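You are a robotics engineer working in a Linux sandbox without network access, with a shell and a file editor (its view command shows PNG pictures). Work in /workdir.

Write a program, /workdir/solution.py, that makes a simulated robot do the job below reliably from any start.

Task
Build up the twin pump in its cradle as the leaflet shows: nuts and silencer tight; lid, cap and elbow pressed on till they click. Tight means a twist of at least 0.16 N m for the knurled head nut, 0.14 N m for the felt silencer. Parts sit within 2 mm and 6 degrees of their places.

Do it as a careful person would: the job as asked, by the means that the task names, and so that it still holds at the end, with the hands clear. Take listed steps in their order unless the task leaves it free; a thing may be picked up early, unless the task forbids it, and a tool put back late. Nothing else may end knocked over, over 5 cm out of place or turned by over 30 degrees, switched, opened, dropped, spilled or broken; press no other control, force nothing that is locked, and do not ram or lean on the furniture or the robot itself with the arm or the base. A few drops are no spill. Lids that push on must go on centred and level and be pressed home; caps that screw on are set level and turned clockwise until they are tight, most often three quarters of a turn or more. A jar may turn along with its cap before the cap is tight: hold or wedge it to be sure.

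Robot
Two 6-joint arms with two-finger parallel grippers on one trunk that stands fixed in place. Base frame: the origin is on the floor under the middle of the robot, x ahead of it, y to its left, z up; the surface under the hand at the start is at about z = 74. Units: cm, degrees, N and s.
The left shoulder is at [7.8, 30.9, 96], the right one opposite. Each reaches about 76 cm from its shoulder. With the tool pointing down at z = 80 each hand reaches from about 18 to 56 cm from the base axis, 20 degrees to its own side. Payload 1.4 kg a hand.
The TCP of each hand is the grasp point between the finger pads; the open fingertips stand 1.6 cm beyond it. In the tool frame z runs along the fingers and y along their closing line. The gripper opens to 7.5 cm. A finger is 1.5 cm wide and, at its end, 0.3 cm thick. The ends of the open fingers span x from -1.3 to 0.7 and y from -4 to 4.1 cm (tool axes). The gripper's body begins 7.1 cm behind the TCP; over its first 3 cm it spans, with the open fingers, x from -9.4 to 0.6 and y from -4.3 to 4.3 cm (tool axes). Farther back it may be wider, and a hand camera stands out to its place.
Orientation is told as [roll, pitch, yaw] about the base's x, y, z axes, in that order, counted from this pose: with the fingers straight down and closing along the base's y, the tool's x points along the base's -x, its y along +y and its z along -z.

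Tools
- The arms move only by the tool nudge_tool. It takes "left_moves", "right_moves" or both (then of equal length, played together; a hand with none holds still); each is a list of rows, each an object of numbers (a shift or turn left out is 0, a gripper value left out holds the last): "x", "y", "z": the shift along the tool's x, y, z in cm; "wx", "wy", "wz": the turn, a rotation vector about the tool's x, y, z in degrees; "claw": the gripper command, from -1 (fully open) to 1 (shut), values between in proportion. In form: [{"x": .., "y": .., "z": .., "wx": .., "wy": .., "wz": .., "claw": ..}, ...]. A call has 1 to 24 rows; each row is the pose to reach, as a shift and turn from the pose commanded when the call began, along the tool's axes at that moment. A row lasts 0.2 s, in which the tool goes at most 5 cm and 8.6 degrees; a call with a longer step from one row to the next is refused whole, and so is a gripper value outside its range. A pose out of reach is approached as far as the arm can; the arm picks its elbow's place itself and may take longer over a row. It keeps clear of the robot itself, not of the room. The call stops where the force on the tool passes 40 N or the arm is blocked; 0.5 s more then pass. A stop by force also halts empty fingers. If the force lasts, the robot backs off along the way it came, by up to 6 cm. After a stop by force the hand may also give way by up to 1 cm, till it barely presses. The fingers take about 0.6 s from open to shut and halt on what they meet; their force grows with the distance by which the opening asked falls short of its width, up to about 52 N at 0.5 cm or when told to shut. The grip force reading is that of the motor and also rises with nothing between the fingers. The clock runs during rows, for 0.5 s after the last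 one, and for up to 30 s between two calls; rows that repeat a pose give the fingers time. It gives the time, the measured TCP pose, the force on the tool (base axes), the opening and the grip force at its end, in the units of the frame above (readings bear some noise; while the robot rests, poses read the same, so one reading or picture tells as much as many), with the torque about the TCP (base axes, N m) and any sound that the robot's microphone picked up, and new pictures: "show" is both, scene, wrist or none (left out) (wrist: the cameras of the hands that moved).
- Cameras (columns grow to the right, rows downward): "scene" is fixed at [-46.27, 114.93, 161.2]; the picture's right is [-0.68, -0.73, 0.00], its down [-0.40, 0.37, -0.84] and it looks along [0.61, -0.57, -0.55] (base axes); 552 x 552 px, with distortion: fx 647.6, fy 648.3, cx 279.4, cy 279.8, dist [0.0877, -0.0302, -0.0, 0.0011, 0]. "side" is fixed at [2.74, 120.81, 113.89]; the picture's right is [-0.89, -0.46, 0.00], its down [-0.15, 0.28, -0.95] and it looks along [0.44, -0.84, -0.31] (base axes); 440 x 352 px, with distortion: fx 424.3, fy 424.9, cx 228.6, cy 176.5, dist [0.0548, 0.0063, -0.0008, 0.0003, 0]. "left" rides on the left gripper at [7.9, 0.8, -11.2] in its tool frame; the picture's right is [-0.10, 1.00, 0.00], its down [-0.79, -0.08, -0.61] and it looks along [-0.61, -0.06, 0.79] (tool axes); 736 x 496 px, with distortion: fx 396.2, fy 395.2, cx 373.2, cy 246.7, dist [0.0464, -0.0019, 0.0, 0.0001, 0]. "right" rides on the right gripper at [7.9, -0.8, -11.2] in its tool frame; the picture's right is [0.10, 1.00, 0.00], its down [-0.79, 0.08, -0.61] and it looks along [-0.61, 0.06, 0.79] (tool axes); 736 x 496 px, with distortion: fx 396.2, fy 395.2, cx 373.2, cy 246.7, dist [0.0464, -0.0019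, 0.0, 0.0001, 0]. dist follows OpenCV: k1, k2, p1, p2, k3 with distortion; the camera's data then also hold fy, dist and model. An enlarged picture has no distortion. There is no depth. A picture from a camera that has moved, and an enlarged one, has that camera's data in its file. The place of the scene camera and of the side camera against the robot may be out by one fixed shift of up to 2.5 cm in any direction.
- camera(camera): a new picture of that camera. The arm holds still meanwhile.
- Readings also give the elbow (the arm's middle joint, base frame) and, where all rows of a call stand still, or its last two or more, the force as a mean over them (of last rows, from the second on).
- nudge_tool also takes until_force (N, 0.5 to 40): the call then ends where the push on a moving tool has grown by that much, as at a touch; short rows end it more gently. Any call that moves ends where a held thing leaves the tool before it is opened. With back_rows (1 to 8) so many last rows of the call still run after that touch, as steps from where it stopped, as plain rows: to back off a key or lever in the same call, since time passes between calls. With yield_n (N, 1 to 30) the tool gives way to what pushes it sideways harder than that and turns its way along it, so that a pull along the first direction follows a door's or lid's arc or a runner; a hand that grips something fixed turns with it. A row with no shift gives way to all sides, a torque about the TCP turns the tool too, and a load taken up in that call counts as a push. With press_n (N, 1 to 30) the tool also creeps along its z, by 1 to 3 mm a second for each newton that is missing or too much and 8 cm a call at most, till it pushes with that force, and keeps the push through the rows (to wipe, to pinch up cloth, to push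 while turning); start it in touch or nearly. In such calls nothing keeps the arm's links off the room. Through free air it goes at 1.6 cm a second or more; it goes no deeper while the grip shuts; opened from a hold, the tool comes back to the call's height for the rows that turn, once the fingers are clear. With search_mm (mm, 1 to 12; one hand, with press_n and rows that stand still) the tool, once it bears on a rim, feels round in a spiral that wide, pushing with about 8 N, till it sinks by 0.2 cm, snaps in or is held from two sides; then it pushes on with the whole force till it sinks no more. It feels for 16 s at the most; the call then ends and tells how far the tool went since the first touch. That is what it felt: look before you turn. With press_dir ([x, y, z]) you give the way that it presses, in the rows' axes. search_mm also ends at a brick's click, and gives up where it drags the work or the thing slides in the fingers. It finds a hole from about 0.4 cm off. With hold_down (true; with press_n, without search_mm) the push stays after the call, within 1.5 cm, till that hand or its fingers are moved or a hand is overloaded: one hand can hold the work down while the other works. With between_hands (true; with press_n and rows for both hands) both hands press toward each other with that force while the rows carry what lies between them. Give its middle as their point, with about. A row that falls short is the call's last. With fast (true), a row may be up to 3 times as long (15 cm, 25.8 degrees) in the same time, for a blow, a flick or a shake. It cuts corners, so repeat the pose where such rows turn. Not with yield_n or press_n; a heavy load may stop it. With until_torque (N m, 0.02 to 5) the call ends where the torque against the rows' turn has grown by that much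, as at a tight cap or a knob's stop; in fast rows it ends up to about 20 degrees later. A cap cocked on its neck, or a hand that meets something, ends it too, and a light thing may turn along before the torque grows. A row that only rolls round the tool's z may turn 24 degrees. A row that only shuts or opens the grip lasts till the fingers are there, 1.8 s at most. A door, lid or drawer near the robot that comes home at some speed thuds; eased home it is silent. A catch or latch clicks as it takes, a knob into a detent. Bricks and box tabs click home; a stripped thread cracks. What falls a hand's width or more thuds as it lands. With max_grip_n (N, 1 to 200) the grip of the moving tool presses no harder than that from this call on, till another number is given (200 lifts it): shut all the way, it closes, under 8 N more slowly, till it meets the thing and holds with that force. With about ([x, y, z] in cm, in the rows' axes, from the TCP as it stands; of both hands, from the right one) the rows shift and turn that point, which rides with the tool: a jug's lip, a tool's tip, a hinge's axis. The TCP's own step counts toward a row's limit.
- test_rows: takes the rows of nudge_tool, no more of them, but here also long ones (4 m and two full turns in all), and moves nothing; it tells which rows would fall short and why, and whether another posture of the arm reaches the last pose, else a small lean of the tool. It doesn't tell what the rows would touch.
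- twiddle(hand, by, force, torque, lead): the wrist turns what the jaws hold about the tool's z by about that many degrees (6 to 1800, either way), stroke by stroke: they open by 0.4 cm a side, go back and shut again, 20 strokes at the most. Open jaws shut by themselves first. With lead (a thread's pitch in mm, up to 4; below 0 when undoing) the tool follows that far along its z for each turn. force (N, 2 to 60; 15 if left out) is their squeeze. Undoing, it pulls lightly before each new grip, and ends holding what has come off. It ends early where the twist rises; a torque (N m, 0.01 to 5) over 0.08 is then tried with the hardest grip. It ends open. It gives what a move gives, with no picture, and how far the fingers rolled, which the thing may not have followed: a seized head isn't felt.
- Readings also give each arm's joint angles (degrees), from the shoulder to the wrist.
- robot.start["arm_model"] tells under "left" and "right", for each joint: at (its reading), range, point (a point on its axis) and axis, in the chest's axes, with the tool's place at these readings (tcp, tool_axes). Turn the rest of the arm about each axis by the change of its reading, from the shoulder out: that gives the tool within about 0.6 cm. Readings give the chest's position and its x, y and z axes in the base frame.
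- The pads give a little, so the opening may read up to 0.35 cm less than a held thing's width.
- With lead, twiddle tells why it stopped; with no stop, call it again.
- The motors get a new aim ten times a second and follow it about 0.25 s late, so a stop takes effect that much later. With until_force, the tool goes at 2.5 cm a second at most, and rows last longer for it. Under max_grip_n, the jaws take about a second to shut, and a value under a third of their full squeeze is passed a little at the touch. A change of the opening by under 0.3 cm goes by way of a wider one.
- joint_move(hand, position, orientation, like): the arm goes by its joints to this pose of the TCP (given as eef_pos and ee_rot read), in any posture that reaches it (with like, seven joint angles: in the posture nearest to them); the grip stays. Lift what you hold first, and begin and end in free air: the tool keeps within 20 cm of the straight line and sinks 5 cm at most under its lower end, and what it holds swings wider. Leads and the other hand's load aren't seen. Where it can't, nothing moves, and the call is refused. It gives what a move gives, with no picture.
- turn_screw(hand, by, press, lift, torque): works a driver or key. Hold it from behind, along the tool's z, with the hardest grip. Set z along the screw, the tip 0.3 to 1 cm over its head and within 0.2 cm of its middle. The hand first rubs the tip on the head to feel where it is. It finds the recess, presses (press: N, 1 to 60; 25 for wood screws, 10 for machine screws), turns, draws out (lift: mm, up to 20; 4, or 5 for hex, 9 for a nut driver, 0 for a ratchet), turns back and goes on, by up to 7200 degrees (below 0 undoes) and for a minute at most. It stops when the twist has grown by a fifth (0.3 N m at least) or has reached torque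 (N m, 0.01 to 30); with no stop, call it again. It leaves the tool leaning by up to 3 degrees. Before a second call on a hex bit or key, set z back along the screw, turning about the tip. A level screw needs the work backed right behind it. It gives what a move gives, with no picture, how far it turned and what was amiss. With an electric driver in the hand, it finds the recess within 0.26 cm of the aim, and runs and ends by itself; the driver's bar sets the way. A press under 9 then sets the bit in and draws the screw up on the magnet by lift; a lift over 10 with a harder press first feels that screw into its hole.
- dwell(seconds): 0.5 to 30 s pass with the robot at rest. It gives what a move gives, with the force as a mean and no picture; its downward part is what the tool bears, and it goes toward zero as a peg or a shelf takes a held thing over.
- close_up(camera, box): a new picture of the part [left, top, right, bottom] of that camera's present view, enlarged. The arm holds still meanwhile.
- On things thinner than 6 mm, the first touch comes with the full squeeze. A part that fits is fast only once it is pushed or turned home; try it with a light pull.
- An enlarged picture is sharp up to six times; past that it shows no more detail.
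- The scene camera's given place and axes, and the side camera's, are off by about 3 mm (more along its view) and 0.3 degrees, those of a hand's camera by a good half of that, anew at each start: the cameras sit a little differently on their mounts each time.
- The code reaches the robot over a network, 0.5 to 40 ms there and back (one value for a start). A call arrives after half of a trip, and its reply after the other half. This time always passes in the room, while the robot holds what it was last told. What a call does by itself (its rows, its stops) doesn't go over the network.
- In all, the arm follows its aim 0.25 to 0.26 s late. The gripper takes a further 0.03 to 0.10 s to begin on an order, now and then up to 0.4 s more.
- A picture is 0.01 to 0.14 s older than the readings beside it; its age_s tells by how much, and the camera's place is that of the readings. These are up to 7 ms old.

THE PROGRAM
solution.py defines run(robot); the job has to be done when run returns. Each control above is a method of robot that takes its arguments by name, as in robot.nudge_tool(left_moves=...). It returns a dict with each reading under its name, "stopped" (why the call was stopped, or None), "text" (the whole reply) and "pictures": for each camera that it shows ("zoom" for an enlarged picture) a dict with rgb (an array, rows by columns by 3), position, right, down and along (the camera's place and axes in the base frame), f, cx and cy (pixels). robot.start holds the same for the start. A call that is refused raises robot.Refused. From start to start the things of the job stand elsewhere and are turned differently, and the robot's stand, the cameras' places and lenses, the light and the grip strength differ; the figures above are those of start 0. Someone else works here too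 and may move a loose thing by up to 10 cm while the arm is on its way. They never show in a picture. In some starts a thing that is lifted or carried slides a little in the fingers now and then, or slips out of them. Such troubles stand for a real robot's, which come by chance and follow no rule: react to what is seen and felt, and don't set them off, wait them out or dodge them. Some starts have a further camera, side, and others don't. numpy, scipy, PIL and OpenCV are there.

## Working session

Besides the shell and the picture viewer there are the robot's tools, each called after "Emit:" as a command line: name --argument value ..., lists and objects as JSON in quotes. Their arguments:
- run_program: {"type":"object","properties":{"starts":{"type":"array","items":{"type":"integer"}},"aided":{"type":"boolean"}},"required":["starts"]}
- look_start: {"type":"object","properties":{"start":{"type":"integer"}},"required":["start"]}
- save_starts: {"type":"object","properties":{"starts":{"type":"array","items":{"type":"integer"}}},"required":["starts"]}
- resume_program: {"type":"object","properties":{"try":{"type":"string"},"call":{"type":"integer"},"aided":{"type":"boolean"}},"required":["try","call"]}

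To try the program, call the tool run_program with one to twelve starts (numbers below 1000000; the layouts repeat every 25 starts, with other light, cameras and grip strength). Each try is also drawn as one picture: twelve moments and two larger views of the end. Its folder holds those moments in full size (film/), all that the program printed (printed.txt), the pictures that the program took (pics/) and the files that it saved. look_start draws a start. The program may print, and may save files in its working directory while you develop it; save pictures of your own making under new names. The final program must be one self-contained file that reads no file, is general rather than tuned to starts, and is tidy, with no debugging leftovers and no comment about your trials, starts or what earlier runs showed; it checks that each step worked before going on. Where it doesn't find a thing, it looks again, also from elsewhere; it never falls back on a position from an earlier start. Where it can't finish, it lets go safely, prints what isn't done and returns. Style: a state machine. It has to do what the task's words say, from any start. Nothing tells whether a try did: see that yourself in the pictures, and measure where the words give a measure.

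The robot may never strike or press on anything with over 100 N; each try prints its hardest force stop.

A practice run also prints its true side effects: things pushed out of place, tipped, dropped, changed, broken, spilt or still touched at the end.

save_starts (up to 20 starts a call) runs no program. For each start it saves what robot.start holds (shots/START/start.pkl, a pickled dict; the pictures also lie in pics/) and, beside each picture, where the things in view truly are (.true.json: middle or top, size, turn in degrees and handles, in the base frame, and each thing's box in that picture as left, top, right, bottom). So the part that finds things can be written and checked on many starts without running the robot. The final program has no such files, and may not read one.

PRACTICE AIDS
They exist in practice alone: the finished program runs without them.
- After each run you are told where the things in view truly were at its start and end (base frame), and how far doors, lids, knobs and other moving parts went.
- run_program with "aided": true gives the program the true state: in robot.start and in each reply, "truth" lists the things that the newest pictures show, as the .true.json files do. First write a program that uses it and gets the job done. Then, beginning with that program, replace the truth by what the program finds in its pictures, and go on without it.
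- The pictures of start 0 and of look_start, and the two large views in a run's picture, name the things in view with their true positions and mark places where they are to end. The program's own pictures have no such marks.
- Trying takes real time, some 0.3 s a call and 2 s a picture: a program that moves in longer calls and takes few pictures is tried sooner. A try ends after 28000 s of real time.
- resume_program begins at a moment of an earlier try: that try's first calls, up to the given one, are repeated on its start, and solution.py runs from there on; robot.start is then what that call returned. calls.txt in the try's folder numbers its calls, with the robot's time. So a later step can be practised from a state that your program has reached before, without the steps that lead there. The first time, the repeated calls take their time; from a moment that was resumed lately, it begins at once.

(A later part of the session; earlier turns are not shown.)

```bash
cd /workdir; cat src/f_bench.py; cat src/c_parts.py
```

```text
# ---------------------------------------------------------------- what stands on the table

def upright_poses(places, yaws, z):
    """Level poses at each of the places with each of the yaws."""
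    poses = np.array([pose([0, 0, z], yaw=yaw) for yaw in yaws])[None].repeat(len(places), 0)
    poses[..., :2, 3] = np.asarray(places)[:, None, :2]
    return poses.reshape(-1, 4, 4)


class Bench:
    """What is known of the table: the pump with its fitted parts, the loose parts and the furniture.

    `margin` is the gap that the hands keep to all this when they go for a part: the usual one, a narrow one, or one
    that uses up what the hands' model has to spare.
    """

    NEAR_EDGE = 16.5
    USUAL, NARROW, LEAST = 0.3, 0.08, -0.25
    BARE_PUMP = pump_shape()

    def __init__(self, gauge):
        self.gauge, self.margin = gauge, self.USUAL
        self.loose, self.fitted, self.fixtures = [], [], []
        self.leaflets = self.votes = None

    # -- the pump and the furniture

    def find_pump(self, view, camera):
        """Looks for the cradle anywhere on the table. Returns the fit of the pump, or None."""
        poses = inverse(camera) @ upright_poses(np.mgrid[25:70, -60:60].reshape(2, -1).T, [0], BED)
        match, shown = CRADLE_PAINT.match(view, poses)
        best = np.argmax(match * (shown > 0.6))
        fit = Fit(view, self.BARE_PUMP, poses[best], spread([1.5, 1.5, 1.0], [1.0, 1.0, 3.0])).run()
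        return fit if match[best] > 0.55 and fit.score > 0.55 else None

    def place_pump(self, where):
        self.gauge.place_pump(pose([*where[:2, 3], BED], yaw=yaw_of(where)))
        places = np.mgrid[16:32:1.0, -48:49:1.5].reshape(2, -1).T + where[:2, 3]
        self.leaflets = upright_poses(places, range(-12, 13, 3), TABLE)
        self.votes = np.zeros(len(self.leaflets))

    def note_leaflet(self, view, camera, cover):
        """Adds up, for each place where the leaflet may stand, how well its rim fits this picture."""
        hidden = self.mask(view, camera, Shape().add(cover, camera), 25.0)
        inward = unit(np.clip(LEAFLET_RIM, [0.6, -20, 2], [14.3, 20, 26]) - LEAFLET_RIM)
        poses = inverse(camera) @ self.leaflets
        for points, gain, loss in ((LEAFLET_RIM + 0.9 * inward, 1, 1), (LEAFLET_RIM - 1.1 * inward, -1, 0)):
            seen = points @ poses[:, :3, :3].transpose(0, 2, 1) + poses[:, None, :3, 3]
            pixels = view.project(seen)
            cells = pixels.clip(0, view.size - 1).astype(int)
            shown = view.holds(pixels) & (seen[..., 2] > 5) & ~hidden[cells[..., 1], cells[..., 0]]
            paper = view.colour("paper", pixels)
            self.votes += (shown * (gain * paper - loss * (1 - paper))).sum(1)

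    def furniture(self):
        """The robot's trunk, the wall, the rails at the table's ends and the leaflet."""
        shape = Shape().add(TRUNK)
        if self.leaflets is None:
            return shape
        x, y = self.gauge.pump[:2, 3]
        shape.prism(outline(4, 300, 0, (x + 49, y)), TABLE, 200)
        for end in (y - 66, y + 67):
            shape.prism(outline(80, 6, 0, (x + 12, end)), TABLE, TABLE + 5)
            shape.prism(outline(10, 8, 0, (x + 45, end)), TABLE, 200)
        likely = self.leaflets[self.votes >= self.votes.max() - 3]
        corners = LEAFLET.solids[0].corners
        return shape.solid(np.concatenate([carry(where, corners) for where in likely[::len(likely) // 40 + 1]]))

    def assembly(self):
        """The pump with the parts fitted so far, in its own frame."""
        shape = Shape().add(self.BARE_PUMP)
        for part in self.fitted:
            shape.add(part.kind.shape, part.pose)
        return shape

    def obstacles(self, *without):
        """All that stands on the table but for these parts. Parts that topple easily get a wider berth."""
        shape = self.furniture()
        if self.leaflets is None:
            return shape.prism(outline(70, 200, 0, (55, 0)), TABLE, TABLE + 19)
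        shape.add(self.assembly(), self.gauge.pump, edges=False)
        for fixture, where in self.fixtures:
            shape.add(fixture, where, edges=False)
        for part in self.loose:
            if part not in without:
                shape.add(part.kind.berth, part.pose, edges=False)
        return shape

    def blinds(self):
        """What may hide loose parts."""
        return self.furniture().add(self.assembly(), self.gauge.pump, edges=False)

    def floor(self, spacing):
        """A grid over the table top that is within reach, and which of its points are free of furniture."""
        x, y = self.gauge.pump[:2, 3]
        grid = np.stack(np.meshgrid(np.arange(self.NEAR_EDGE + 1, x + 42, spacing), np.arange(y - 60, y + 61, spacing),
                                    [TABLE], indexing="ij"), -1)[:, :, 0]
        reach = np.hypot(grid[..., 0] - 6, np.abs(grid[..., 1]) - 30)
        return grid, (reach < 79) & (np.abs(carry(inverse(self.gauge.pump), grid)[..., :2]) > [6.5, 11.3]).any(-1)

    # -- loose parts

    def parts(self, kind):
        """The loose parts of a kind, upright or fallen."""
        return [part for part in self.loose if part.kind.upright is kind]

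    @staticmethod
    def mask(view, camera, blinds, depth=None):
        """The pixels at which something stands before the table."""
        columns, rows = np.meshgrid(*(np.arange(0, count, 4) + 1.5 for count in view.size))
        rays = view.rays(np.c_[columns.ravel(), rows.ravel()]) @ camera[:3, :3].T
        if depth is None:
            depth = ((camera[2, 3] - TABLE - 0.1) / np.maximum(-rays[:, 2], 0.2))[:, None]
        hidden = blinds.hides(camera[:3, 3], camera[:3, 3] + rays * depth, 0.12).reshape(columns.shape)
        return cv2.dilate(hidden.astype(np.uint8), np.ones((2, 2))).repeat(4, 0).repeat(4, 1) > 0

    @staticmethod
    def well_seen(lens, camera, points, far=55.0):
        """Which of these points lie in the picture, near enough and steeply enough below the camera."""
        seen = carry(inverse(camera), points)
        distance = np.linalg.norm(seen, axis=-1)
        steep = camera[2, 3] - points[..., 2] > np.minimum(0.012 * distance, 0.55) * distance
        return (seen[..., 2] > 4) & lens.holds(lens.project(seen)) & (distance < far) & steep

    def candidates(self, view, camera, hidden, kind, rest):
        """Poses at which the colours of this kind show, the best first."""
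        spacing = 0.3 if kind.radius < 3 else 0.45
        grid, free = self.floor(spacing)
        colour, probes, _ = kind.paint.groups[0]
        tops = grid + UP * (rest + probes[0, :, 2].mean())
        free &= self.well_seen(view, camera, tops)
        pixels = view.project(carry(inverse(camera), tops[free]))
        cells = pixels.astype(int)
        coloured = np.zeros(free.shape, np.uint8)
        coloured[free] = (view.colour(colour, pixels) > 0.5) & ~hidden[cells[:, 1], cells[:, 0]]
        away = cv2.distanceTransform(1 - coloured, cv2.DIST_L2, 3) * spacing
        hollow = kind in (SLEEVE, GASKET)
        poses = upright_poses(grid[free & (away < (2.6 if hollow else 0.5))], range(0, kind.period or 1, 15), TABLE + rest)
        match, shown = kind.paint.match(view, inverse(camera) @ poses, hidden)
        match *= (shown > 0.65) * (0.9 + 0.1 * shown)
        order = np.argsort(-match)[:(match > 0.72).sum()]
        return poses[order]

    def scan(self, view, camera, cover, kinds):
        """Brings the list of loose parts up to date with a picture. `kinds` has an entry for each part to be found."""
        hidden = self.mask(view, camera, self.blinds().add(cover, camera))
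        for part in self.loose:
            if self.should_show(view, camera, hidden, part):
                part.belief -= 1
        self.loose = [part for part in self.loose if part.belief > 0]
        explained = Shape()
        for kind in KINDS:
            sighted = [part for form in [kind] + kind.fallen if form in kinds
                       for part in self.spot(view, camera, cover, hidden, form, Shape().add(explained))]
            known = sorted(self.parts(kind), key=lambda part: (-part.belief, -part.clarity))
            for surplus in known[kinds.count(kind):]:
                surplus.belief = min(surplus.belief, 2)
            for part in sighted + known[:kinds.count(kind)]:
                if part.belief > 1 or part in sighted and part.clarity > 0.62:
                    explained.add(part.body(), part.pose, edges=False)
        self.note_fixtures()

    def spot(self, view, camera, cover, hidden, kind, explained):
        """Enters and yields the parts of one kind that show where nothing `explained` does."""
        eye = camera[:3, 3]
        for rest in kind.rests:
            poses = self.candidates(view, camera, hidden, kind, rest)
            for _ in range(6):
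                rays = poses[:, :3, 3] + UP * kind.height - eye
                poses = poses[~explained.hides(eye, eye + rays * (TABLE - eye[2]) / rays[:, 2:], 0.2)]
                if not len(poses):
                    break
                part = Part(kind, poses[0], rest)
                if self.identify(view, camera, cover, hidden, part):
                    self.note(part)
                    explained.add(part.body(), part.pose, edges=False)
                    yield part
                apart = np.linalg.norm(poses[:, :2, 3] - poses[0, :2, 3], axis=1) > 0.6 * kind.radius + 0.6
                turned = poses[:, :3, 0] @ poses[0, :3, 0] < 0.9
                poses = poses[apart | turned & (kind is not kind.upright)]

    def identify(self, view, camera, cover, hidden, part):
        """Tells whether a supposed part is truly there, and sets its pose and rank by its edges."""
        kind, worth = part.kind, 1 / (1 + (norm(part.place - camera[:3, 3]) / 70) ** 2)
        for known in self.loose:
            turned = wrap(yaw_of(known.pose) - yaw_of(part.pose), kind.period or 1e-6)
            if known.kind is kind and norm(known.place - part.place) < 0.8 and abs(turned) < 15 and known.rank > 0.8 * worth:
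                return True
        doubt = spread([0.35, 0.35, 0.12], [2 * kind.LEAN, 2 * kind.LEAN, 8 if kind.period else 0.1])
        fit = max((Fit(view, kind.shape, inverse(camera) @ part.pose @ pose(yaw=yaw), doubt, cover).run(1, 400)
                   for yaw in ((0, 90) if kind is LID else (0,))), key=lambda fit: fit.rank)
        paints = [kind.paint, STAND_PAINT] if part.fixture is STAND else [kind.paint]
        match = min(paint.match(view, fit.pose[None], hidden)[0][0] for paint in paints)
        part.pose, part.clarity, part.rank = camera @ fit.pose, fit.score * match, fit.score * match * worth
        return fit.score > 0.62 and match > 0.75

    def note(self, part):
        """Enters a sighting: as a known part, or as a new one that takes the place of less likely ones."""
        rivals = [known for known in self.loose if known.clashes(part)]
        twins = [known for known in rivals if known.kind.upright is part.kind.upright]
        if twins:
            twins[0].confirm(part)
            self.loose = [known for known in self.loose if known not in twins[1:]]
        elif all(part.outweighs(known) for known in rivals):
            self.loose = [known for known in self.loose if known not in rivals] + [part]

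    def should_show(self, view, camera, hidden, part):
        """Tells whether nothing keeps this part from showing in the picture, and yet its colours don't."""
        corners = carry(part.pose, part.kind.hull)
        others = Shape()
        for other in self.loose:
            if other is not part:
                others.add(other.kind.shape, other.pose, edges=False)
        if not self.well_seen(view, camera, corners, 45).all() or others.hides(camera[:3, 3], corners, 0.5).any():
            return False
        near = upright_poses(part.place[:2] + np.mgrid[-1:1.1:0.25, -1:1.1:0.25].reshape(2, -1).T,
                             [yaw_of(part.pose)], part.place[2])
        match, shown = part.kind.paint.match(view, inverse(camera) @ near, hidden)
        return shown.min() > 0.95 and match.max() < 0.6

    def note_fixtures(self):
        """The pipe's holder and the gaskets' stands stay where these parts were seen on them."""
        for part in self.loose:
            if part.fixture and part.belief > 1:
                self.fixtures = [(shape, where) for shape, where in self.fixtures if norm((where[:3, 3] - part.place)[:2]) > 4]
                self.fixtures.append((part.fixture, shifted(part.level, -part.rest * UP)))

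# ---------------------------------------------------------------- the hand, the pump and its parts

def camera_mount(side):
    """The hand camera's pose in the tool frame, as built."""
    mirror = 1 if side == "left" else -1
    axes = [[-0.0985 * mirror, 0.9951, 0], [-0.7874, -0.078 * mirror, -0.6116], [-0.6085, -0.0608 * mirror, 0.7912]]
    return pose([7.9, 0.8 * mirror, -11.25], Rotation.from_matrix(np.transpose(axes)).as_matrix())


def hand_balls(side, width):
    """Centres and radii of balls that fill the hand, in the tool frame. The fingers' ends come first."""
    balls = []
    for z, back, thick in ((1.3, -0.8, 0.32), (0.7, -1.3, 0.42), (0.0, -1.8, 0.53), (-0.8, -2.4, 0.65),
                           (-1.7, -3.1, 0.9), (-2.7, -3.9, 1.3), (-3.9, -4.9, 1.8), (-5.4, -7.8, 2.4)):
        radius = thick / 2
        for x in np.linspace(0.65 - radius, back + radius, int((0.65 - back - thick) / max(radius, 0.45)) + 2):
            balls += [(x, sign * (width / 2 + radius), z, radius + 0.02 * (1.3 - z)) for sign in (-1, 1)]
    reach = max(4.4, width / 2 + 2.6) - 1.1
    balls += [(x, y, -7.9, 1.6) for x in np.linspace(-8.3, 0.1, 5) for y in np.linspace(-reach, reach, 5)]
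    balls += [(x, y, -6.4, 1.0) for x in (-9.1, -7.9) for y in np.array([-1, -0.6, 0.6, 1]) * reach]
    balls += [(-4.4, 0, z, 3.5) for z in (-11, -14, -17, -20)] + [(-8.2, 0, -10.5, 2.2)]
    camera = camera_mount(side) @ [0, 0, -1.2, 1]
    balls += [(*np.interp(k, [0, 7], [0, 1]) * (camera[:3] - [-1, 0, -13]) + [-1, 0, -13], 1.0) for k in range(7)]
    balls.append((*camera[:3], 1.75))
    balls = np.array(balls)
    return balls[:, :3], balls[:, 3]


def hand_cover(width):
    """The solids of the hand that stand in its camera's view, in the tool frame."""
    shape = Shape()
    finger = np.array([(0.6, 0, 1.55), (-0.8, 0, 1.4), (0.6, 0.33, 1.55), (-0.8, 0.33, 1.4), (0.72, 0, -6),
                       (0.72, 2.4, -5.4), (-4.8, 0, -3.8), (-7.8, 0, -5.6), (-7.8, 2.4, -5.6)]) + [0, width / 2, 0]
    shape.solid(finger[:7].tolist() + [(-4.8, width / 2 + 2.0, -5.6)]).solid(finger[4:])
    shape.solid((finger[:7] * [1, -1, 1]).tolist() + [(-4.8, -width / 2 - 2.0, -5.6)]).solid(finger[4:] * [1, -1, 1])
    return shape.prism(outline(10.6, 11 + 0.4 * width, 0, (-4.1, 0)), -10, -6.4)


def finger_shape(side, width):
    """The edges of the fingers and their carriages, in the tool frame."""
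    mirror, half = 1 if side == "left" else -1, width / 2
    shape = Shape()
    for sign in (-1, 1):
        back = (-4.743, 0.096, -3.788) if sign < 0 and half > 3 else (-3.553, 0.064, -2.256)
        for corners in ([(0.587, 0.296, 1.379), (0.649, 0.722, -1.274)], [(0.649, 0.722, -1.274), (0.719, 2.325, -5.353)],
                        [(0.437, -0.012, 1.479), (-0.777, -0.012, 1.32)], [(-0.777, -0.012, 1.32), back],
                        [(0.587, 0.03, 1.479), (0.587, 0.15, 1.479)], [(0.587, 0.15, 1.479), (0.587, 0.27, 1.479)]):
            shape.line((np.array(corners) + [0, half, 0]) * [1, sign * mirror, 1])
    shape.line([(1.145, mirror * (-half - 0.4), -6.574), (1.145, mirror * (-half - 2.0), -6.574)])
    return shape.line([(1.119, mirror * max(half - 3.1, 0.5 - half), -6.756), (1.119, mirror * (half - 0.6), -6.756)])


def leaflet_shape():
    corners = [(0, -21, 1.0), (0, 21, 1.0), (14.9, 21, 27.0), (14.9, -21, 27.0)]
    shape = Shape(0.8)
    for k in range(4):
        shape.line([corners[k - 1], corners[k]])
    return shape.solid(corners + [(x, y, 0) for x in (0, 22) for y in (-21, 21)])



PLAN = outline(8.8, 5.6, 1.02)
BANKS, STUDS = (6.0, -6.0), (3.4, -3.4)


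def pump_shape():
    """The bare pump in its cradle. The origin is at the height BED; the capacitor's cup lies toward +x."""
    shape = Shape(0.3).prism(outline(12.4, 22), -0.3, 0.77).loop(outline(12.4, 22), 0.77)
    shape.solid([(x, y, z) for x, z in circle(4.3, (0, 5.6), 16) for y in (-9.6, 9.6)])
    for y in BANKS:
        shape.prism(PLAN + [0, y], 10.1, 10.7).loop(PLAN + [0, y], 10.7).ring(1.87, 10.7, (0, y))
        shape.prism(circle(2.18, (0, y), 20), 12.3, 13.0)
        shape.ring(2.184, 12.99, (0, y)).ring(1.93, 13.25, (0, y)).ring(0.387, 13.615, (0, y))
        for x in STUDS:
            shape.column(0.294, 11.0, 17.9, (x, y)).prism(circle(0.16, (x, y), 8), 17.9, 18.3).ring(0.164, 18.32, (x, y))
            shape.ring(0.462, 0.98, (np.sign(x) * 5.2, np.sign(y) * 10.0))
            shape.loop(outline(2.6, 2.58, 0, (np.sign(x) * 4.13, y)), 1.7)
    shape.post(1.822, (6, 0, 7.4), (6, 0, 10.06)).prism(circle(1.82, (6, 0), 20), 7.2, 9.85)
    shape.ring(1.822, 10.06, (6, 0)).ring(1.57, 9.85, (6, 0))
    shape.prism(outline(3.4, 4.0, 0, (-4.5, 0)), 7.0, 9.5).prism(outline(2.87, 3.43, 0, (-4.5, 0)), 9.0, 10.09)
    shape.loop(outline(2.87, 3.43, 0, (-4.5, 0)), 10.09).loop(outline(1.034, 2.416, 0, (-4.5, 0)), 10.37)
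    for y in (-0.8, 0, 0.8):
        shape.ring(0.223, 10.51, (-4.5, y))
    return shape


def capacitor_shape():
    shape = Shape(0.2).column(1.5, 0, 6.35).ring(1.5, 0.05).ring(1.41, 6.35).ring(1.2, 6.39)
    return shape.ring(1.51, 2.92).ring(1.51, 4.3)


def lid_shape():
    top = outline(3.4, 4.0, 0.15)
    return Shape(0.2, 7.0).prism(top, 0, 1.08).loop(top, 1.08).loop(outline(3.4, 4.0, 0.4), 0)


def cap_shape():
    return Shape(0.15).column(1.775, 0, 1.88).ring(1.775, 0).ring(1.76, 1.88)


def sleeve_shape():
    return Shape(0.25).column(2.5, 0, 3.2).ring(2.5, 0).ring(2.47, 3.2).ring(2.35, 3.2)


def plate_shape():
    shape = Shape(0.25).block(PLAN, 0, 0.98)
    for sign in (-1, 1):
        shape.ring(0.33, 0.98, (3.4 * sign, 0)).ring(0.33, 0.98, (0, 1.1 * sign))
        shape.post(0.19, (sign, 0, 1.1), (sign, 0, 1.45))
    return shape


def reed_shape():
    shape = Shape(0.15).block(outline(3.41, 1.2, 0.31), 0, 0.77).loop(outline(0.8, 2.81, 0.39), 0.19)
    return shape.prism(outline(0.9, 2.9, 0.4, corners=3), 0, 0.15).ring(0.25, 0.77, (1, 0)).ring(0.25, 0.77, (-1, 0))


def gasket_shape():
    shape = Shape(0.25).loop(PLAN, 0).loop(PLAN, 0.29).loop(outline(4.76, 3.57, 0.4), 0.29)
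    for sign in (-1, 1):
        shape.prism(PLAN[PLAN[:, 0] * sign > 0].tolist() + [(2.38 * sign, 2.8), (2.38 * sign, -2.8)], 0, 0.29)
        shape.prism(outline(6, 1.0, 0, (0, 2.3 * sign)), 0, 0.29).ring(0.36, 0.29, (3.4 * sign, 0))
    return shape


def head_shape():
    """A cylinder head; its brass port lies toward -y."""
    shape = Shape(0.25).block(PLAN, 0, 2.19).ring(0.333, 2.19, (3.4, 0)).ring(0.333, 2.19, (-3.4, 0))
    return shape.ring(0.78, 2.2, (0, -1.6)).ring(0.76, 2.2, (0, 1.2))


def nut_shape():
    shape = Shape(0.12).column(1.04, 0.42, 1.4).ring(1.04, 0.42).ring(1.02, 1.4).ring(0.322, 1.4)
    return shape.prism(circle(0.75, corners=10), 0, 0.42)


def elbow_shape():
    """The push-in elbow; its collar points toward -y."""
    def hoop(radius, y, corners=48):
        return np.insert(circle(radius, (0, 2.02), corners), 1, y, axis=1)
    shape = Shape(0.12).block(outline(1.556, 1.556, 0.21), 0.73, 2.73).column(0.49, 0, 0.73)
    for x, y in outline(1.45, 1.45):
        shape.line([(x, y, 0.85), (x, y, 2.6)])
    shape.post(0.67, (0, -0.78, 2.02), (0, -1.86, 2.02)).post(0.74, (0, -1.86, 2.02), (0, -2.12, 2.02))
    shape.line(hoop(0.74, -1.86), True).line(hoop(0.74, -2.12), True).line(hoop(0.39, -2.12), True)
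    return shape.solid(np.r_[hoop(0.74, -1.86, 16), hoop(0.74, -2.12, 16)]).solid(
        np.r_[hoop(0.67, -0.6, 16), hoop(0.67, -1.86, 16)])


def silencer_shape():
    shape = Shape(0.15).column(1.6, 2.48, 5.2).column(0.81, 0.7, 2.38).column(0.49, 0, 0.7)
    shape.ring(1.5, 2.38).ring(1.625, 4.99).ring(1.1, 5.6).ring(0.285, 5.6).ring(0.49, 0)
    return shape.solid(np.r_[at_height(circle(1.6, corners=20), 5.2), at_height(circle(1.3, corners=20), 5.6)])


def pipe_shape():
    """The link pipe, which runs along y. The origin is midway between the ends of its legs."""
    shape = Shape(0.2).post(0.465, (0, -3.4, 3.55), (0, 3.4, 3.55))
    shape.solid([(x, y, z) for x, z in circle(0.465, (0, 3.55), 12) for y in (-4.4, 4.4)])
    for sign in (-1, 1):
        shape.column(0.465, 0, 2.55, (0, 4.4 * sign)).ring(0.465, 0, (0, 4.4 * sign))
        bend = [(0, sign * y, z) for y, z in circle(1.0, (3.4, 2.55), 12)[:4]]
        for start, end in zip(bend, bend[1:]):
            shape.post(0.465, start, end)
    return shape


def holder_shape():
    """The bar that holds the pipe, and the pipe's bores in it, on the table."""
    shape = Shape(0.3).block(outline(3.2, 20, 0.2, corners=3), 0, 1.16)
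    for y in (-8.4, -4.4, 4.4, 8.4):
        shape.ring(0.555, 1.16, (0, y))
    return shape
```

```bash
cd /workdir; cat src/c_parts_kinds.py
```

```text
def dots(z, *points):
    """Points at one height, each with its mirror images about both axes."""
    return at_height(np.unique([(sx * x, sy * y) for x, y in points for sx in (-1, 1) for sy in (-1, 1)], axis=0), z)


def hoop(radius, z, centre=(0, 0), count=12):
    return at_height(circle(radius, centre, count), z)


def surroundings(points, height, colour="mat", enough=0.85):
    """The paint group that asks for this colour all round a thing."""
    return colour, enough, at_height(points[:, :2], 0), at_height(points[:, :2], height)


class Kind:
    """One kind of part.

    period: the turn after which it looks the same, 0 if it is round.
    grips: for each closing line, its yaw against the part's y, the part's width along it, its middle,
        and how far above the part's foot the fingertips stay.
    lead: how far above its seat it first meets the pump.
    fastening: what makes it fast, if anything: "click" or "screw".
    rests: the heights over the table at which it may lie.
    rim: the height of the edge behind which a finger can rake it in; None if it would fall over.
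    holes: x, y and radius of the holes in its top that take a fingertip's corner.
    """

    LEAN = 0.25

    def __init__(self, name, shape, paint, period, grips, lead, fastening=None, rests=(0.0,), rim=None, holes=()):
        self.name, self.shape, self.paint, self.period = name, shape, paint, period
        self.grips, self.lead, self.fastening, self.rests = grips, lead, fastening, rests
        self.rim, self.holes = rim, holes
        self.upright, self.fallen = self, []
        corners = np.concatenate([solid.corners for solid in shape.solids])
        self.hull = corners[ConvexHull(corners).vertices]
        self.height = corners[:, 2].max()
        self.radius = np.linalg.norm(corners[:, :2], axis=1).max()
        self.inner = -ConvexHull(corners[:, :2]).equations[:, 2].max()
        low, high = corners.min(0), corners.max(0)
        lattice = np.array(list(itertools.product(*(np.linspace(a, b, int((b - a) / 1.6) + 2) for a, b in zip(low, high)))))
        radial = np.linalg.norm(lattice[:, :2], axis=1, keepdims=True)
        self.berth = shape
        if rim is None and rests == (0.0,):
            self.berth = Shape().solid((self.hull[:, None] + dots(0.3, (0.3, 0), (0, 0.3))).reshape(-1, 3))
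        self.bulk = np.c_[lattice[:, :2] * np.minimum(self.radius / np.maximum(radial, 1e-6), 1), lattice[:, 2]]

    def alike(self, where):
        """All poses in which the part lies as it does in this one."""
        return np.array([where @ pose(yaw=yaw) for yaw in np.arange(0, 360, self.period or 15)])

    def extent(self, direction, starts=np.zeros(2)):
        """How far the part's outline lies from these points, in a level direction of its own frame."""
        planes = ConvexHull(self.hull[:, :2]).equations
        planes = planes[planes[:, :2] @ direction[:2] > 0.05]
        return ((-planes[:, 2] - starts @ planes[:, :2].T) / (planes[:, :2] @ direction[:2])).min(-1)

    def grasps(self, tilts):
        """The ways to hold the part with the tool leaning by these angles about its closing line."""
        found = []
        for (yaw, width, middle, floor), tilt in itertools.product(self.grips, tilts):
            for way in (0, 180) if self.period == 360 else (0,):
                rotation = leaning(yaw + way, tilt)
                nip = rotation @ [0.55 * np.clip(tilt / 25, -1, 1), 0, 1.5]
                tool = pose([-nip[0], middle - nip[1], floor - lowest_tip(pose(rotation=rotation))], rotation)
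                found.append(Grasp(inverse(tool), width, tilt, self.height - floor))
        return found


class Fallen(Kind):
    """A kind of part that lies with its own direction `down` toward the table.

    `lie` is its pose in the frame in which it lies. That frame has its origin under the part's point `middle`, where
    the fingers shut on it along its direction `closing`, reaching `reach` past that point.
    """

    LEAN = 2.0

    def __init__(self, kind, colours, down, middle, closing, width, reach):
        up = -unit(np.array(down, float))
        ahead = unit(np.cross(closing, up))
        lie = pose(rotation=np.array([ahead, np.cross(up, ahead), up])) @ pose(-np.array(middle))
        height = -carry(lie, kind.hull)[:, 2].min()
        self.lie = shifted(lie, height * UP)
        self.squared = swung(height * UP, [-np.degrees(np.arcsin(up @ closing)), 0, 0])
        shape = Shape(kind.shape.spacing).add(kind.shape, self.lie)
        super().__init__(kind.name, shape, None, 360, [(0, width, 0, height - reach)], kind.lead)
        around = np.array([way * (self.extent(way) + 0.7) for way in map(level_dir, range(0, 360, 30))])
        self.paint = Paint(*((name, enough, *carry(self.lie, np.array(sets))) for name, enough, *sets in colours),
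                           surroundings(around, self.height, enough=0.7))
        self.upright = kind

    def grasps(self, tilts):
        return [Grasp(grasp.hold @ self.squared, grasp.width, grasp.tilt, grasp.depth) for grasp in super().grasps(tilts)]

    def righted(self, grasp):
        """The same grasp, as one of the upright part."""
        hold = grasp.hold @ self.lie
        tilt = np.degrees(np.arctan2(-hold[0, 2], -hold[2, 2]))
        return Grasp(hold, grasp.width, round(tilt), self.upright.height - lowest_tip(inverse(hold)))


def lowest_tip(tools, width=0.0):
    """The height of the lowest corner of the fingers' ends."""
    corners = np.array([(x, y * (width / 2 + 0.3), z, 1) for x, z in ((0.6, 1.5), (-0.8, 1.35)) for y in (-1, 1)])
    return (tools[..., 2, :] @ corners.T).min(-1)


def finger_ends(width):
    """Points along the edges of the fingers' ends, in the tool frame."""
    loops = [np.array([(0.63, 0.6 * outer, -0.4), (0.6, 0.3 * outer, 1.5), (0.6, 0, 1.5), (0.6, 0.3 * outer, 1.5),
                       (-0.8, 0.3 * outer, 1.35), (-2.1, 0.6 * outer, -0.4)]) for outer in (0, 1)]
    points = np.concatenate([np.linspace(a, b, int(norm(b - a) / 0.07) + 1) for loop in loops for a, b in zip(loop, loop[1:])])
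    return np.r_[points + [0, width / 2, 0], points * [1, -1, 1] - [0, width / 2, 0]]


class Grasp:
    """A way to hold a part: `hold` is the part's pose in the tool frame, `depth` how far the fingers reach down it.

    With `sway`, the tool comes at the part leaning toward one finger, and the part squares up as the fingers shut.
    """

    def __init__(self, hold, width, tilt, depth, play=1.5, sway=0.0):
        self.hold, self.width, self.tilt, self.depth, self.sway = hold, width, tilt, depth, sway
        self.wide, self.loose = min(width + play, 7.5), width + 0.6
        self.aside = swung(np.array([0, 0, 1.3]), [sway, 0, 0])

    def plain(self):
        return Grasp(self.hold, self.width, self.tilt, self.depth)

    def squeezed(self):
        """Variants of the grasp for tight places."""
        sways = (0,) if self.width > 3.6 else (0, -8, 8) if self.depth < 1.5 else (0, -7, 7, -14, 14)
        return [Grasp(self.hold, self.width, self.tilt, self.depth, 0.9 + 0.04 * abs(sway), sway) for sway in sways]

    def tool(self, where):
        """The tool's pose at the part, with the fingertips no lower than the table lets them be."""
        tools = pose(UP * np.radians(abs(self.sway)) * (self.wide / 2 - 0.4)) @ where @ inverse(self.hold) @ self.aside
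        tools[..., 2, 3] += np.maximum(TABLE - 0.1 - lowest_tip(tools, self.width), 0)
        return tools


class Part:
    """A part that has been seen.

    `clarity` tells how plainly it showed, `rank` how exact its pose is, and `belief` how often it showed, less the
    times that it failed to.
    """

    SURE = 4

    def __init__(self, kind, where, rest=0.0):
        self.kind, self.pose, self.rest = kind, where, rest
        self.clarity, self.rank, self.belief = 0.0, 0.0, 1

    def clashes(self, other):
        least = max(self.kind.inner + other.kind.inner, self.kind.radius * (self.kind is other.kind), 2.3)
        return norm((self.place - other.place)[:2]) < least

    def outweighs(self, other):
        """Tells whether this is likelier than another part at its place. Kinds with more marks have the edge."""
        edge = 0.12 * np.sign(KINDS.index(other.kind.upright) - KINDS.index(self.kind.upright))
        return other.belief < 3 and self.clarity + edge > other.clarity

    def confirm(self, sighting):
        """Takes in another sighting of the part. Its pose turns no more than the part's symmetry asks for."""
        self.belief, self.clarity = min(self.belief + 1, self.SURE), max(self.clarity, sighting.clarity)
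        if sighting.rank > self.rank:
            turned = wrap(yaw_of(sighting.pose) - yaw_of(self.pose))
            self.kind, self.rest, self.rank = sighting.kind, sighting.rest, sighting.rank
            self.pose = sighting.pose @ pose(yaw=wrap(turned, self.kind.period or 1e-6) - turned)

    @property
    def place(self):
        return self.pose[:3, 3]

    @property
    def level(self):
        """Its pose, set flat on what it rests on."""
        return pose([*self.place[:2], TABLE + self.rest], yaw=yaw_of(self.pose))

    @property
    def fixture(self):
        """The holder or the stand that it rests on, if any."""
        return {PIPE: HOLDER, GASKET: STAND}.get(self.kind) if self.rest else None

    def body(self):
        """Its solids together with those of its fixture."""
        return Shape().add(self.kind.shape).add(self.fixture or Shape(), pose(-self.rest * UP))


AROUND_PLAN = dots(0, (5.1, 0), (5.1, 1.6), (3.6, 3.5), (1.8, 3.5), (0, 3.5))
HEAD_FACE = dots(2.2, (2.4, 0), (3.7, 1.9), (2.0, 2.2), (2.5, 1.0))
STUD_HOLES = [(x, 0, 0.33) for x in STUDS]
HEAD_HOLES = [(0, -1.6, 0.5), (0, 1.2, 0.5)] + STUD_HOLES
BRASS_PORT = ("yellow", 0.45, hoop(0.62, 2.15, (0, -1.6), 8), hoop(0.35, 2.1, (0, -1.6), 8), hoop(0.8, 2.2, (0, -1.6), 8))

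CAPACITOR = Kind("capacitor", capacitor_shape(),
                 Paint(("plain", 0.8, hoop(0.7, 6.4)), ("blue", 0.15, hoop(1.5, 3.3), hoop(1.5, 3.9), hoop(1.75, 3.6)),
                       ("not paper", 0.6, hoop(0.7, 6.4)), ("not dark", 0.6, hoop(1.3, 6.35), hoop(1.5, 5.5)),
                       surroundings(circle(2.1, corners=12), 6.3, enough=0.7)),
                 0, [(0, 3.0, 0, 3.6)], 2.22)
LID = Kind("lid", lid_shape(),
           Paint(("yellow", 0.9, dots(1.08, (0, 0), (1.2, 1.5), (1.3, 0), (0, 1.6))),
                 surroundings(dots(0, (2.2, 0), (2.2, 1.4), (1.1, 2.5), (0, 2.5)), 1.08, "not yellow")),
           180, [(0, 4.0, 0, 0.45), (90, 3.4, 0, 0.45)], 0.5, "click", rim=1.08)
CAP = Kind("cap", cap_shape(),
           Paint(("plain", 0.85, np.r_[hoop(0.6, 1.9), hoop(1.35, 1.9)]), ("dark", 0.5, hoop(1.35, 1.9)),
                 surroundings(circle(2.4, corners=12), 1.9)),
           0, [(0, 3.55, 0, 0.4)], 1.48, "click", rim=1.88)
SLEEVE = Kind("sleeve", sleeve_shape(),
              Paint(("plain", 0.7, hoop(2.4, 3.2, count=16), hoop(2.35, 2.0, count=16)),
                    surroundings(circle(3.1, corners=16), 3.2)),
              0, [(0, 5.0, 0, 1.0)], 2.6, rim=3.2, holes=[(0, 0, 2.3)])
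PLATE = Kind("valve plate", plate_shape(),
             Paint(("light", 0.85, dots(0.98, (2.3, 0), (3.7, 1.9), (2.0, 2.2), (0.7, 2.1))),
                   ("not yellow", 0.95, dots(0.98, (0.6, 1.6), (0, 2.2), (0, 1.0))), surroundings(AROUND_PLAN, 0.98)),
             180, [(0, 5.6, 0, 0.15)], 4.36, rim=0.98, holes=STUD_HOLES)
REED = Kind("reed valve", reed_shape(),
            Paint(("blue", 0.75, dots(0.77, (0, 0), (0.45, 0.2), (1.45, 0.2))),
                  surroundings(dots(0, (2.3, 0), (1.4, 1.2)), 0.77, "not blue")),
            180, [(90, 3.41, 0, 0.08), (0, 1.2, 0, 0.24)], 0.72, rim=0.77)
GASKET = Kind("gasket", gasket_shape(),
              Paint(("red", 0.85, dots(0.29, (0, 2.3), (1.8, 2.3), (3.4, 1.7), (3.4, 0.9))),
                    ("not red", 0.9, dots(0.29, (1.5, 1.0), (0, 0))), surroundings(AROUND_PLAN, 0.29, "not red")),
              180, [(0, 5.6, 0, -0.4)], 3.42, rests=(1.7, 0.0), rim=0.29)
BLACK_HEAD = Kind("black head", head_shape(),
                  Paint(("dark", 0.85, HEAD_FACE), BRASS_PORT, surroundings(AROUND_PLAN, 2.19)),
                  360, [(0, 5.6, 0, 0.6)], 3.12, rim=2.19, holes=HEAD_HOLES)
SILVER_HEAD = Kind("silver head", head_shape(),
                   Paint(("light", 0.8, HEAD_FACE), BRASS_PORT, surroundings(AROUND_PLAN, 2.19)),
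                   360, [(0, 5.6, 0, 0.6)], 3.12, rim=2.19, holes=HEAD_HOLES)
NUT = Kind("nut", nut_shape(),
           Paint(("plain", 0.8, hoop(0.68, 1.4, count=8)), surroundings(circle(1.6, corners=10), 1.4)),
           0, [(0, 2.06, 0, 0.35)], 1.02, "screw", rim=1.4, holes=[(0, 0, 0.32)])
ELBOW = Kind("elbow", elbow_shape(),
             Paint(("brass", 0.7, dots(2.73, (0.4, 0.4), (0, 0))),
                   ("blue", 0.45, *([(x, y, z) for x, z in circle(0.7, (0, 2.02), 8)[1:4]] for y in (-1.8, -2.0, -2.2))),
                   surroundings(dots(0, (1.4, 0), (1.3, 1.3)), 2.73, "not yellow")),
             360, [(90, 1.556, 0, 1.1), (0, 2.9, -0.67, 1.1)], 0.73, "click")
SILENCER = Kind("silencer", silencer_shape(),
                Paint(("paper", 0.8, hoop(0.7, 5.6, count=8)), ("dark", 0.7, hoop(1.45, 5.4)),
                      surroundings(circle(2.2, corners=12), 5.4, "not dark", 0.55)),
                0, [(0, 3.22, 0, 3.2)], 0.72, "screw")
PIPE = Kind("pipe", pipe_shape(),
            Paint(("copper", 0.75, dots(3.6, (0, 0), (0, 1.2), (0, 2.4), (0, 3.6))),
                  ("not copper", 0.9, dots(3.6, (0, 5.6), (1.1, 0), (1.1, 1.8)))),
            180, [(90, 0.93, 0, 2.3)], 0.86, rests=(0.3,))
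KINDS = (GASKET, PIPE, BLACK_HEAD, SILVER_HEAD, PLATE, LID, SILENCER, CAPACITOR, SLEEVE, ELBOW, REED, CAP, NUT)

ELBOW_COLOURS = (("brass", 0.6, np.r_[dots(1.15, (0.4, 0.4)), dots(2.3, (0.4, 0.4))]),
                 ("blue", 0.45, *([(x, y, z)] for x, z in circle(0.65, (0, 2.02), 8) for y in (-1.85, -2.1))),
                 ("not yellow", 0.5, [(0, -1.4, 2.02), (0, -1.8, 2.02), (0, 0, 0.2)]))
ELBOW.fallen = [Fallen(ELBOW, ELBOW_COLOURS, *way) for side in (-1, 1) for way in (
    ((side, 0, 0), (0, -0.67, 2.02), (0, 1, 0), 2.9, 0.68), ((0.29 * side, -0.62, -0.73), (0, 0, 1.8), (1, 0, 0), 1.556, 0.55))]
ELBOW.fallen.append(Fallen(ELBOW, ELBOW_COLOURS, (0, 1, 0), (0, 0, 1.8), (1, 0, 0), 1.556, 0.45))
SILENCER.fallen = [Fallen(SILENCER, [("plain", 0.75, np.r_[hoop(1.0, 3.1, count=6), hoop(1.0, 4.6, count=6)]),
                                     ("dark", 0.55, np.r_[hoop(1.3, 3.1, count=6), hoop(1.3, 4.6, count=6)]),
                                     ("plain", 0.7, np.r_[hoop(0.4, 1.0, count=4), dots(0.3, (0, 0))])],
                          (1, 0, 0), (0, 0, 3.8), (0, 1, 0), 3.22, 0.9)]
CAPACITOR.fallen = [Fallen(CAPACITOR, [("not mat", 0.9, np.concatenate([hoop(1.0, z, count=6) for z in (0.6, 3.2, 5.8)]))],
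                           (1, 0, 0), (0, 0, 4.3), (0, 1, 0), 3.0, 0.9)]
NUT.fallen = [Fallen(NUT, [("plain", 0.8, np.r_[hoop(0.7, 0.9, count=8), dots(0.2, (0.3, 0.3))])],
                     (1, 0, 0), (0, 0, 0.9), (0, 1, 0), 2.06, 0.6)]

CRADLE_PAINT = Paint(("copper", 0.4, dots(0.77, (5.8, 0), (5.8, 3), (5.8, 8.5), (4, 10.5), (1.5, 10.5))),
                     ("not mat", 0.9, dots(10.7, (0, 6), (3, 4.5), (3, 7.5), (0, 0))),
                     ("not copper", 0.95, dots(0, (7.5, 0), (7.5, 5), (7.5, 10), (0, 12.3), (4, 12.3))))
STAND_PAINT = Paint(("not mat", 0.7, AROUND_PLAN - UP))
LEAFLET_RIM = np.array([(0, y, 1.0) for y in range(-20, 21, 4)] + [(14.9, y, 27.0) for y in range(-20, 21, 4)]
                       + [(14.9 * k / 8, y, 1 + 26 * k / 8) for k in range(1, 8) for y in (-21, 21)])
TRUNK = Shape().prism(outline(24.5, 87, 0, (4.2, 0)), 79.3, 86.2)
LEAFLET, HOLDER = leaflet_shape(), holder_shape()
STAND = Shape().prism(outline(12.4, 9.4), 0, 0.7).prism(outline(1.2, 3.6, 0, (2.8, 0)), 0, 1.65).prism(
    outline(1.2, 3.6, 0, (-2.8, 0)), 0, 1.65)
```

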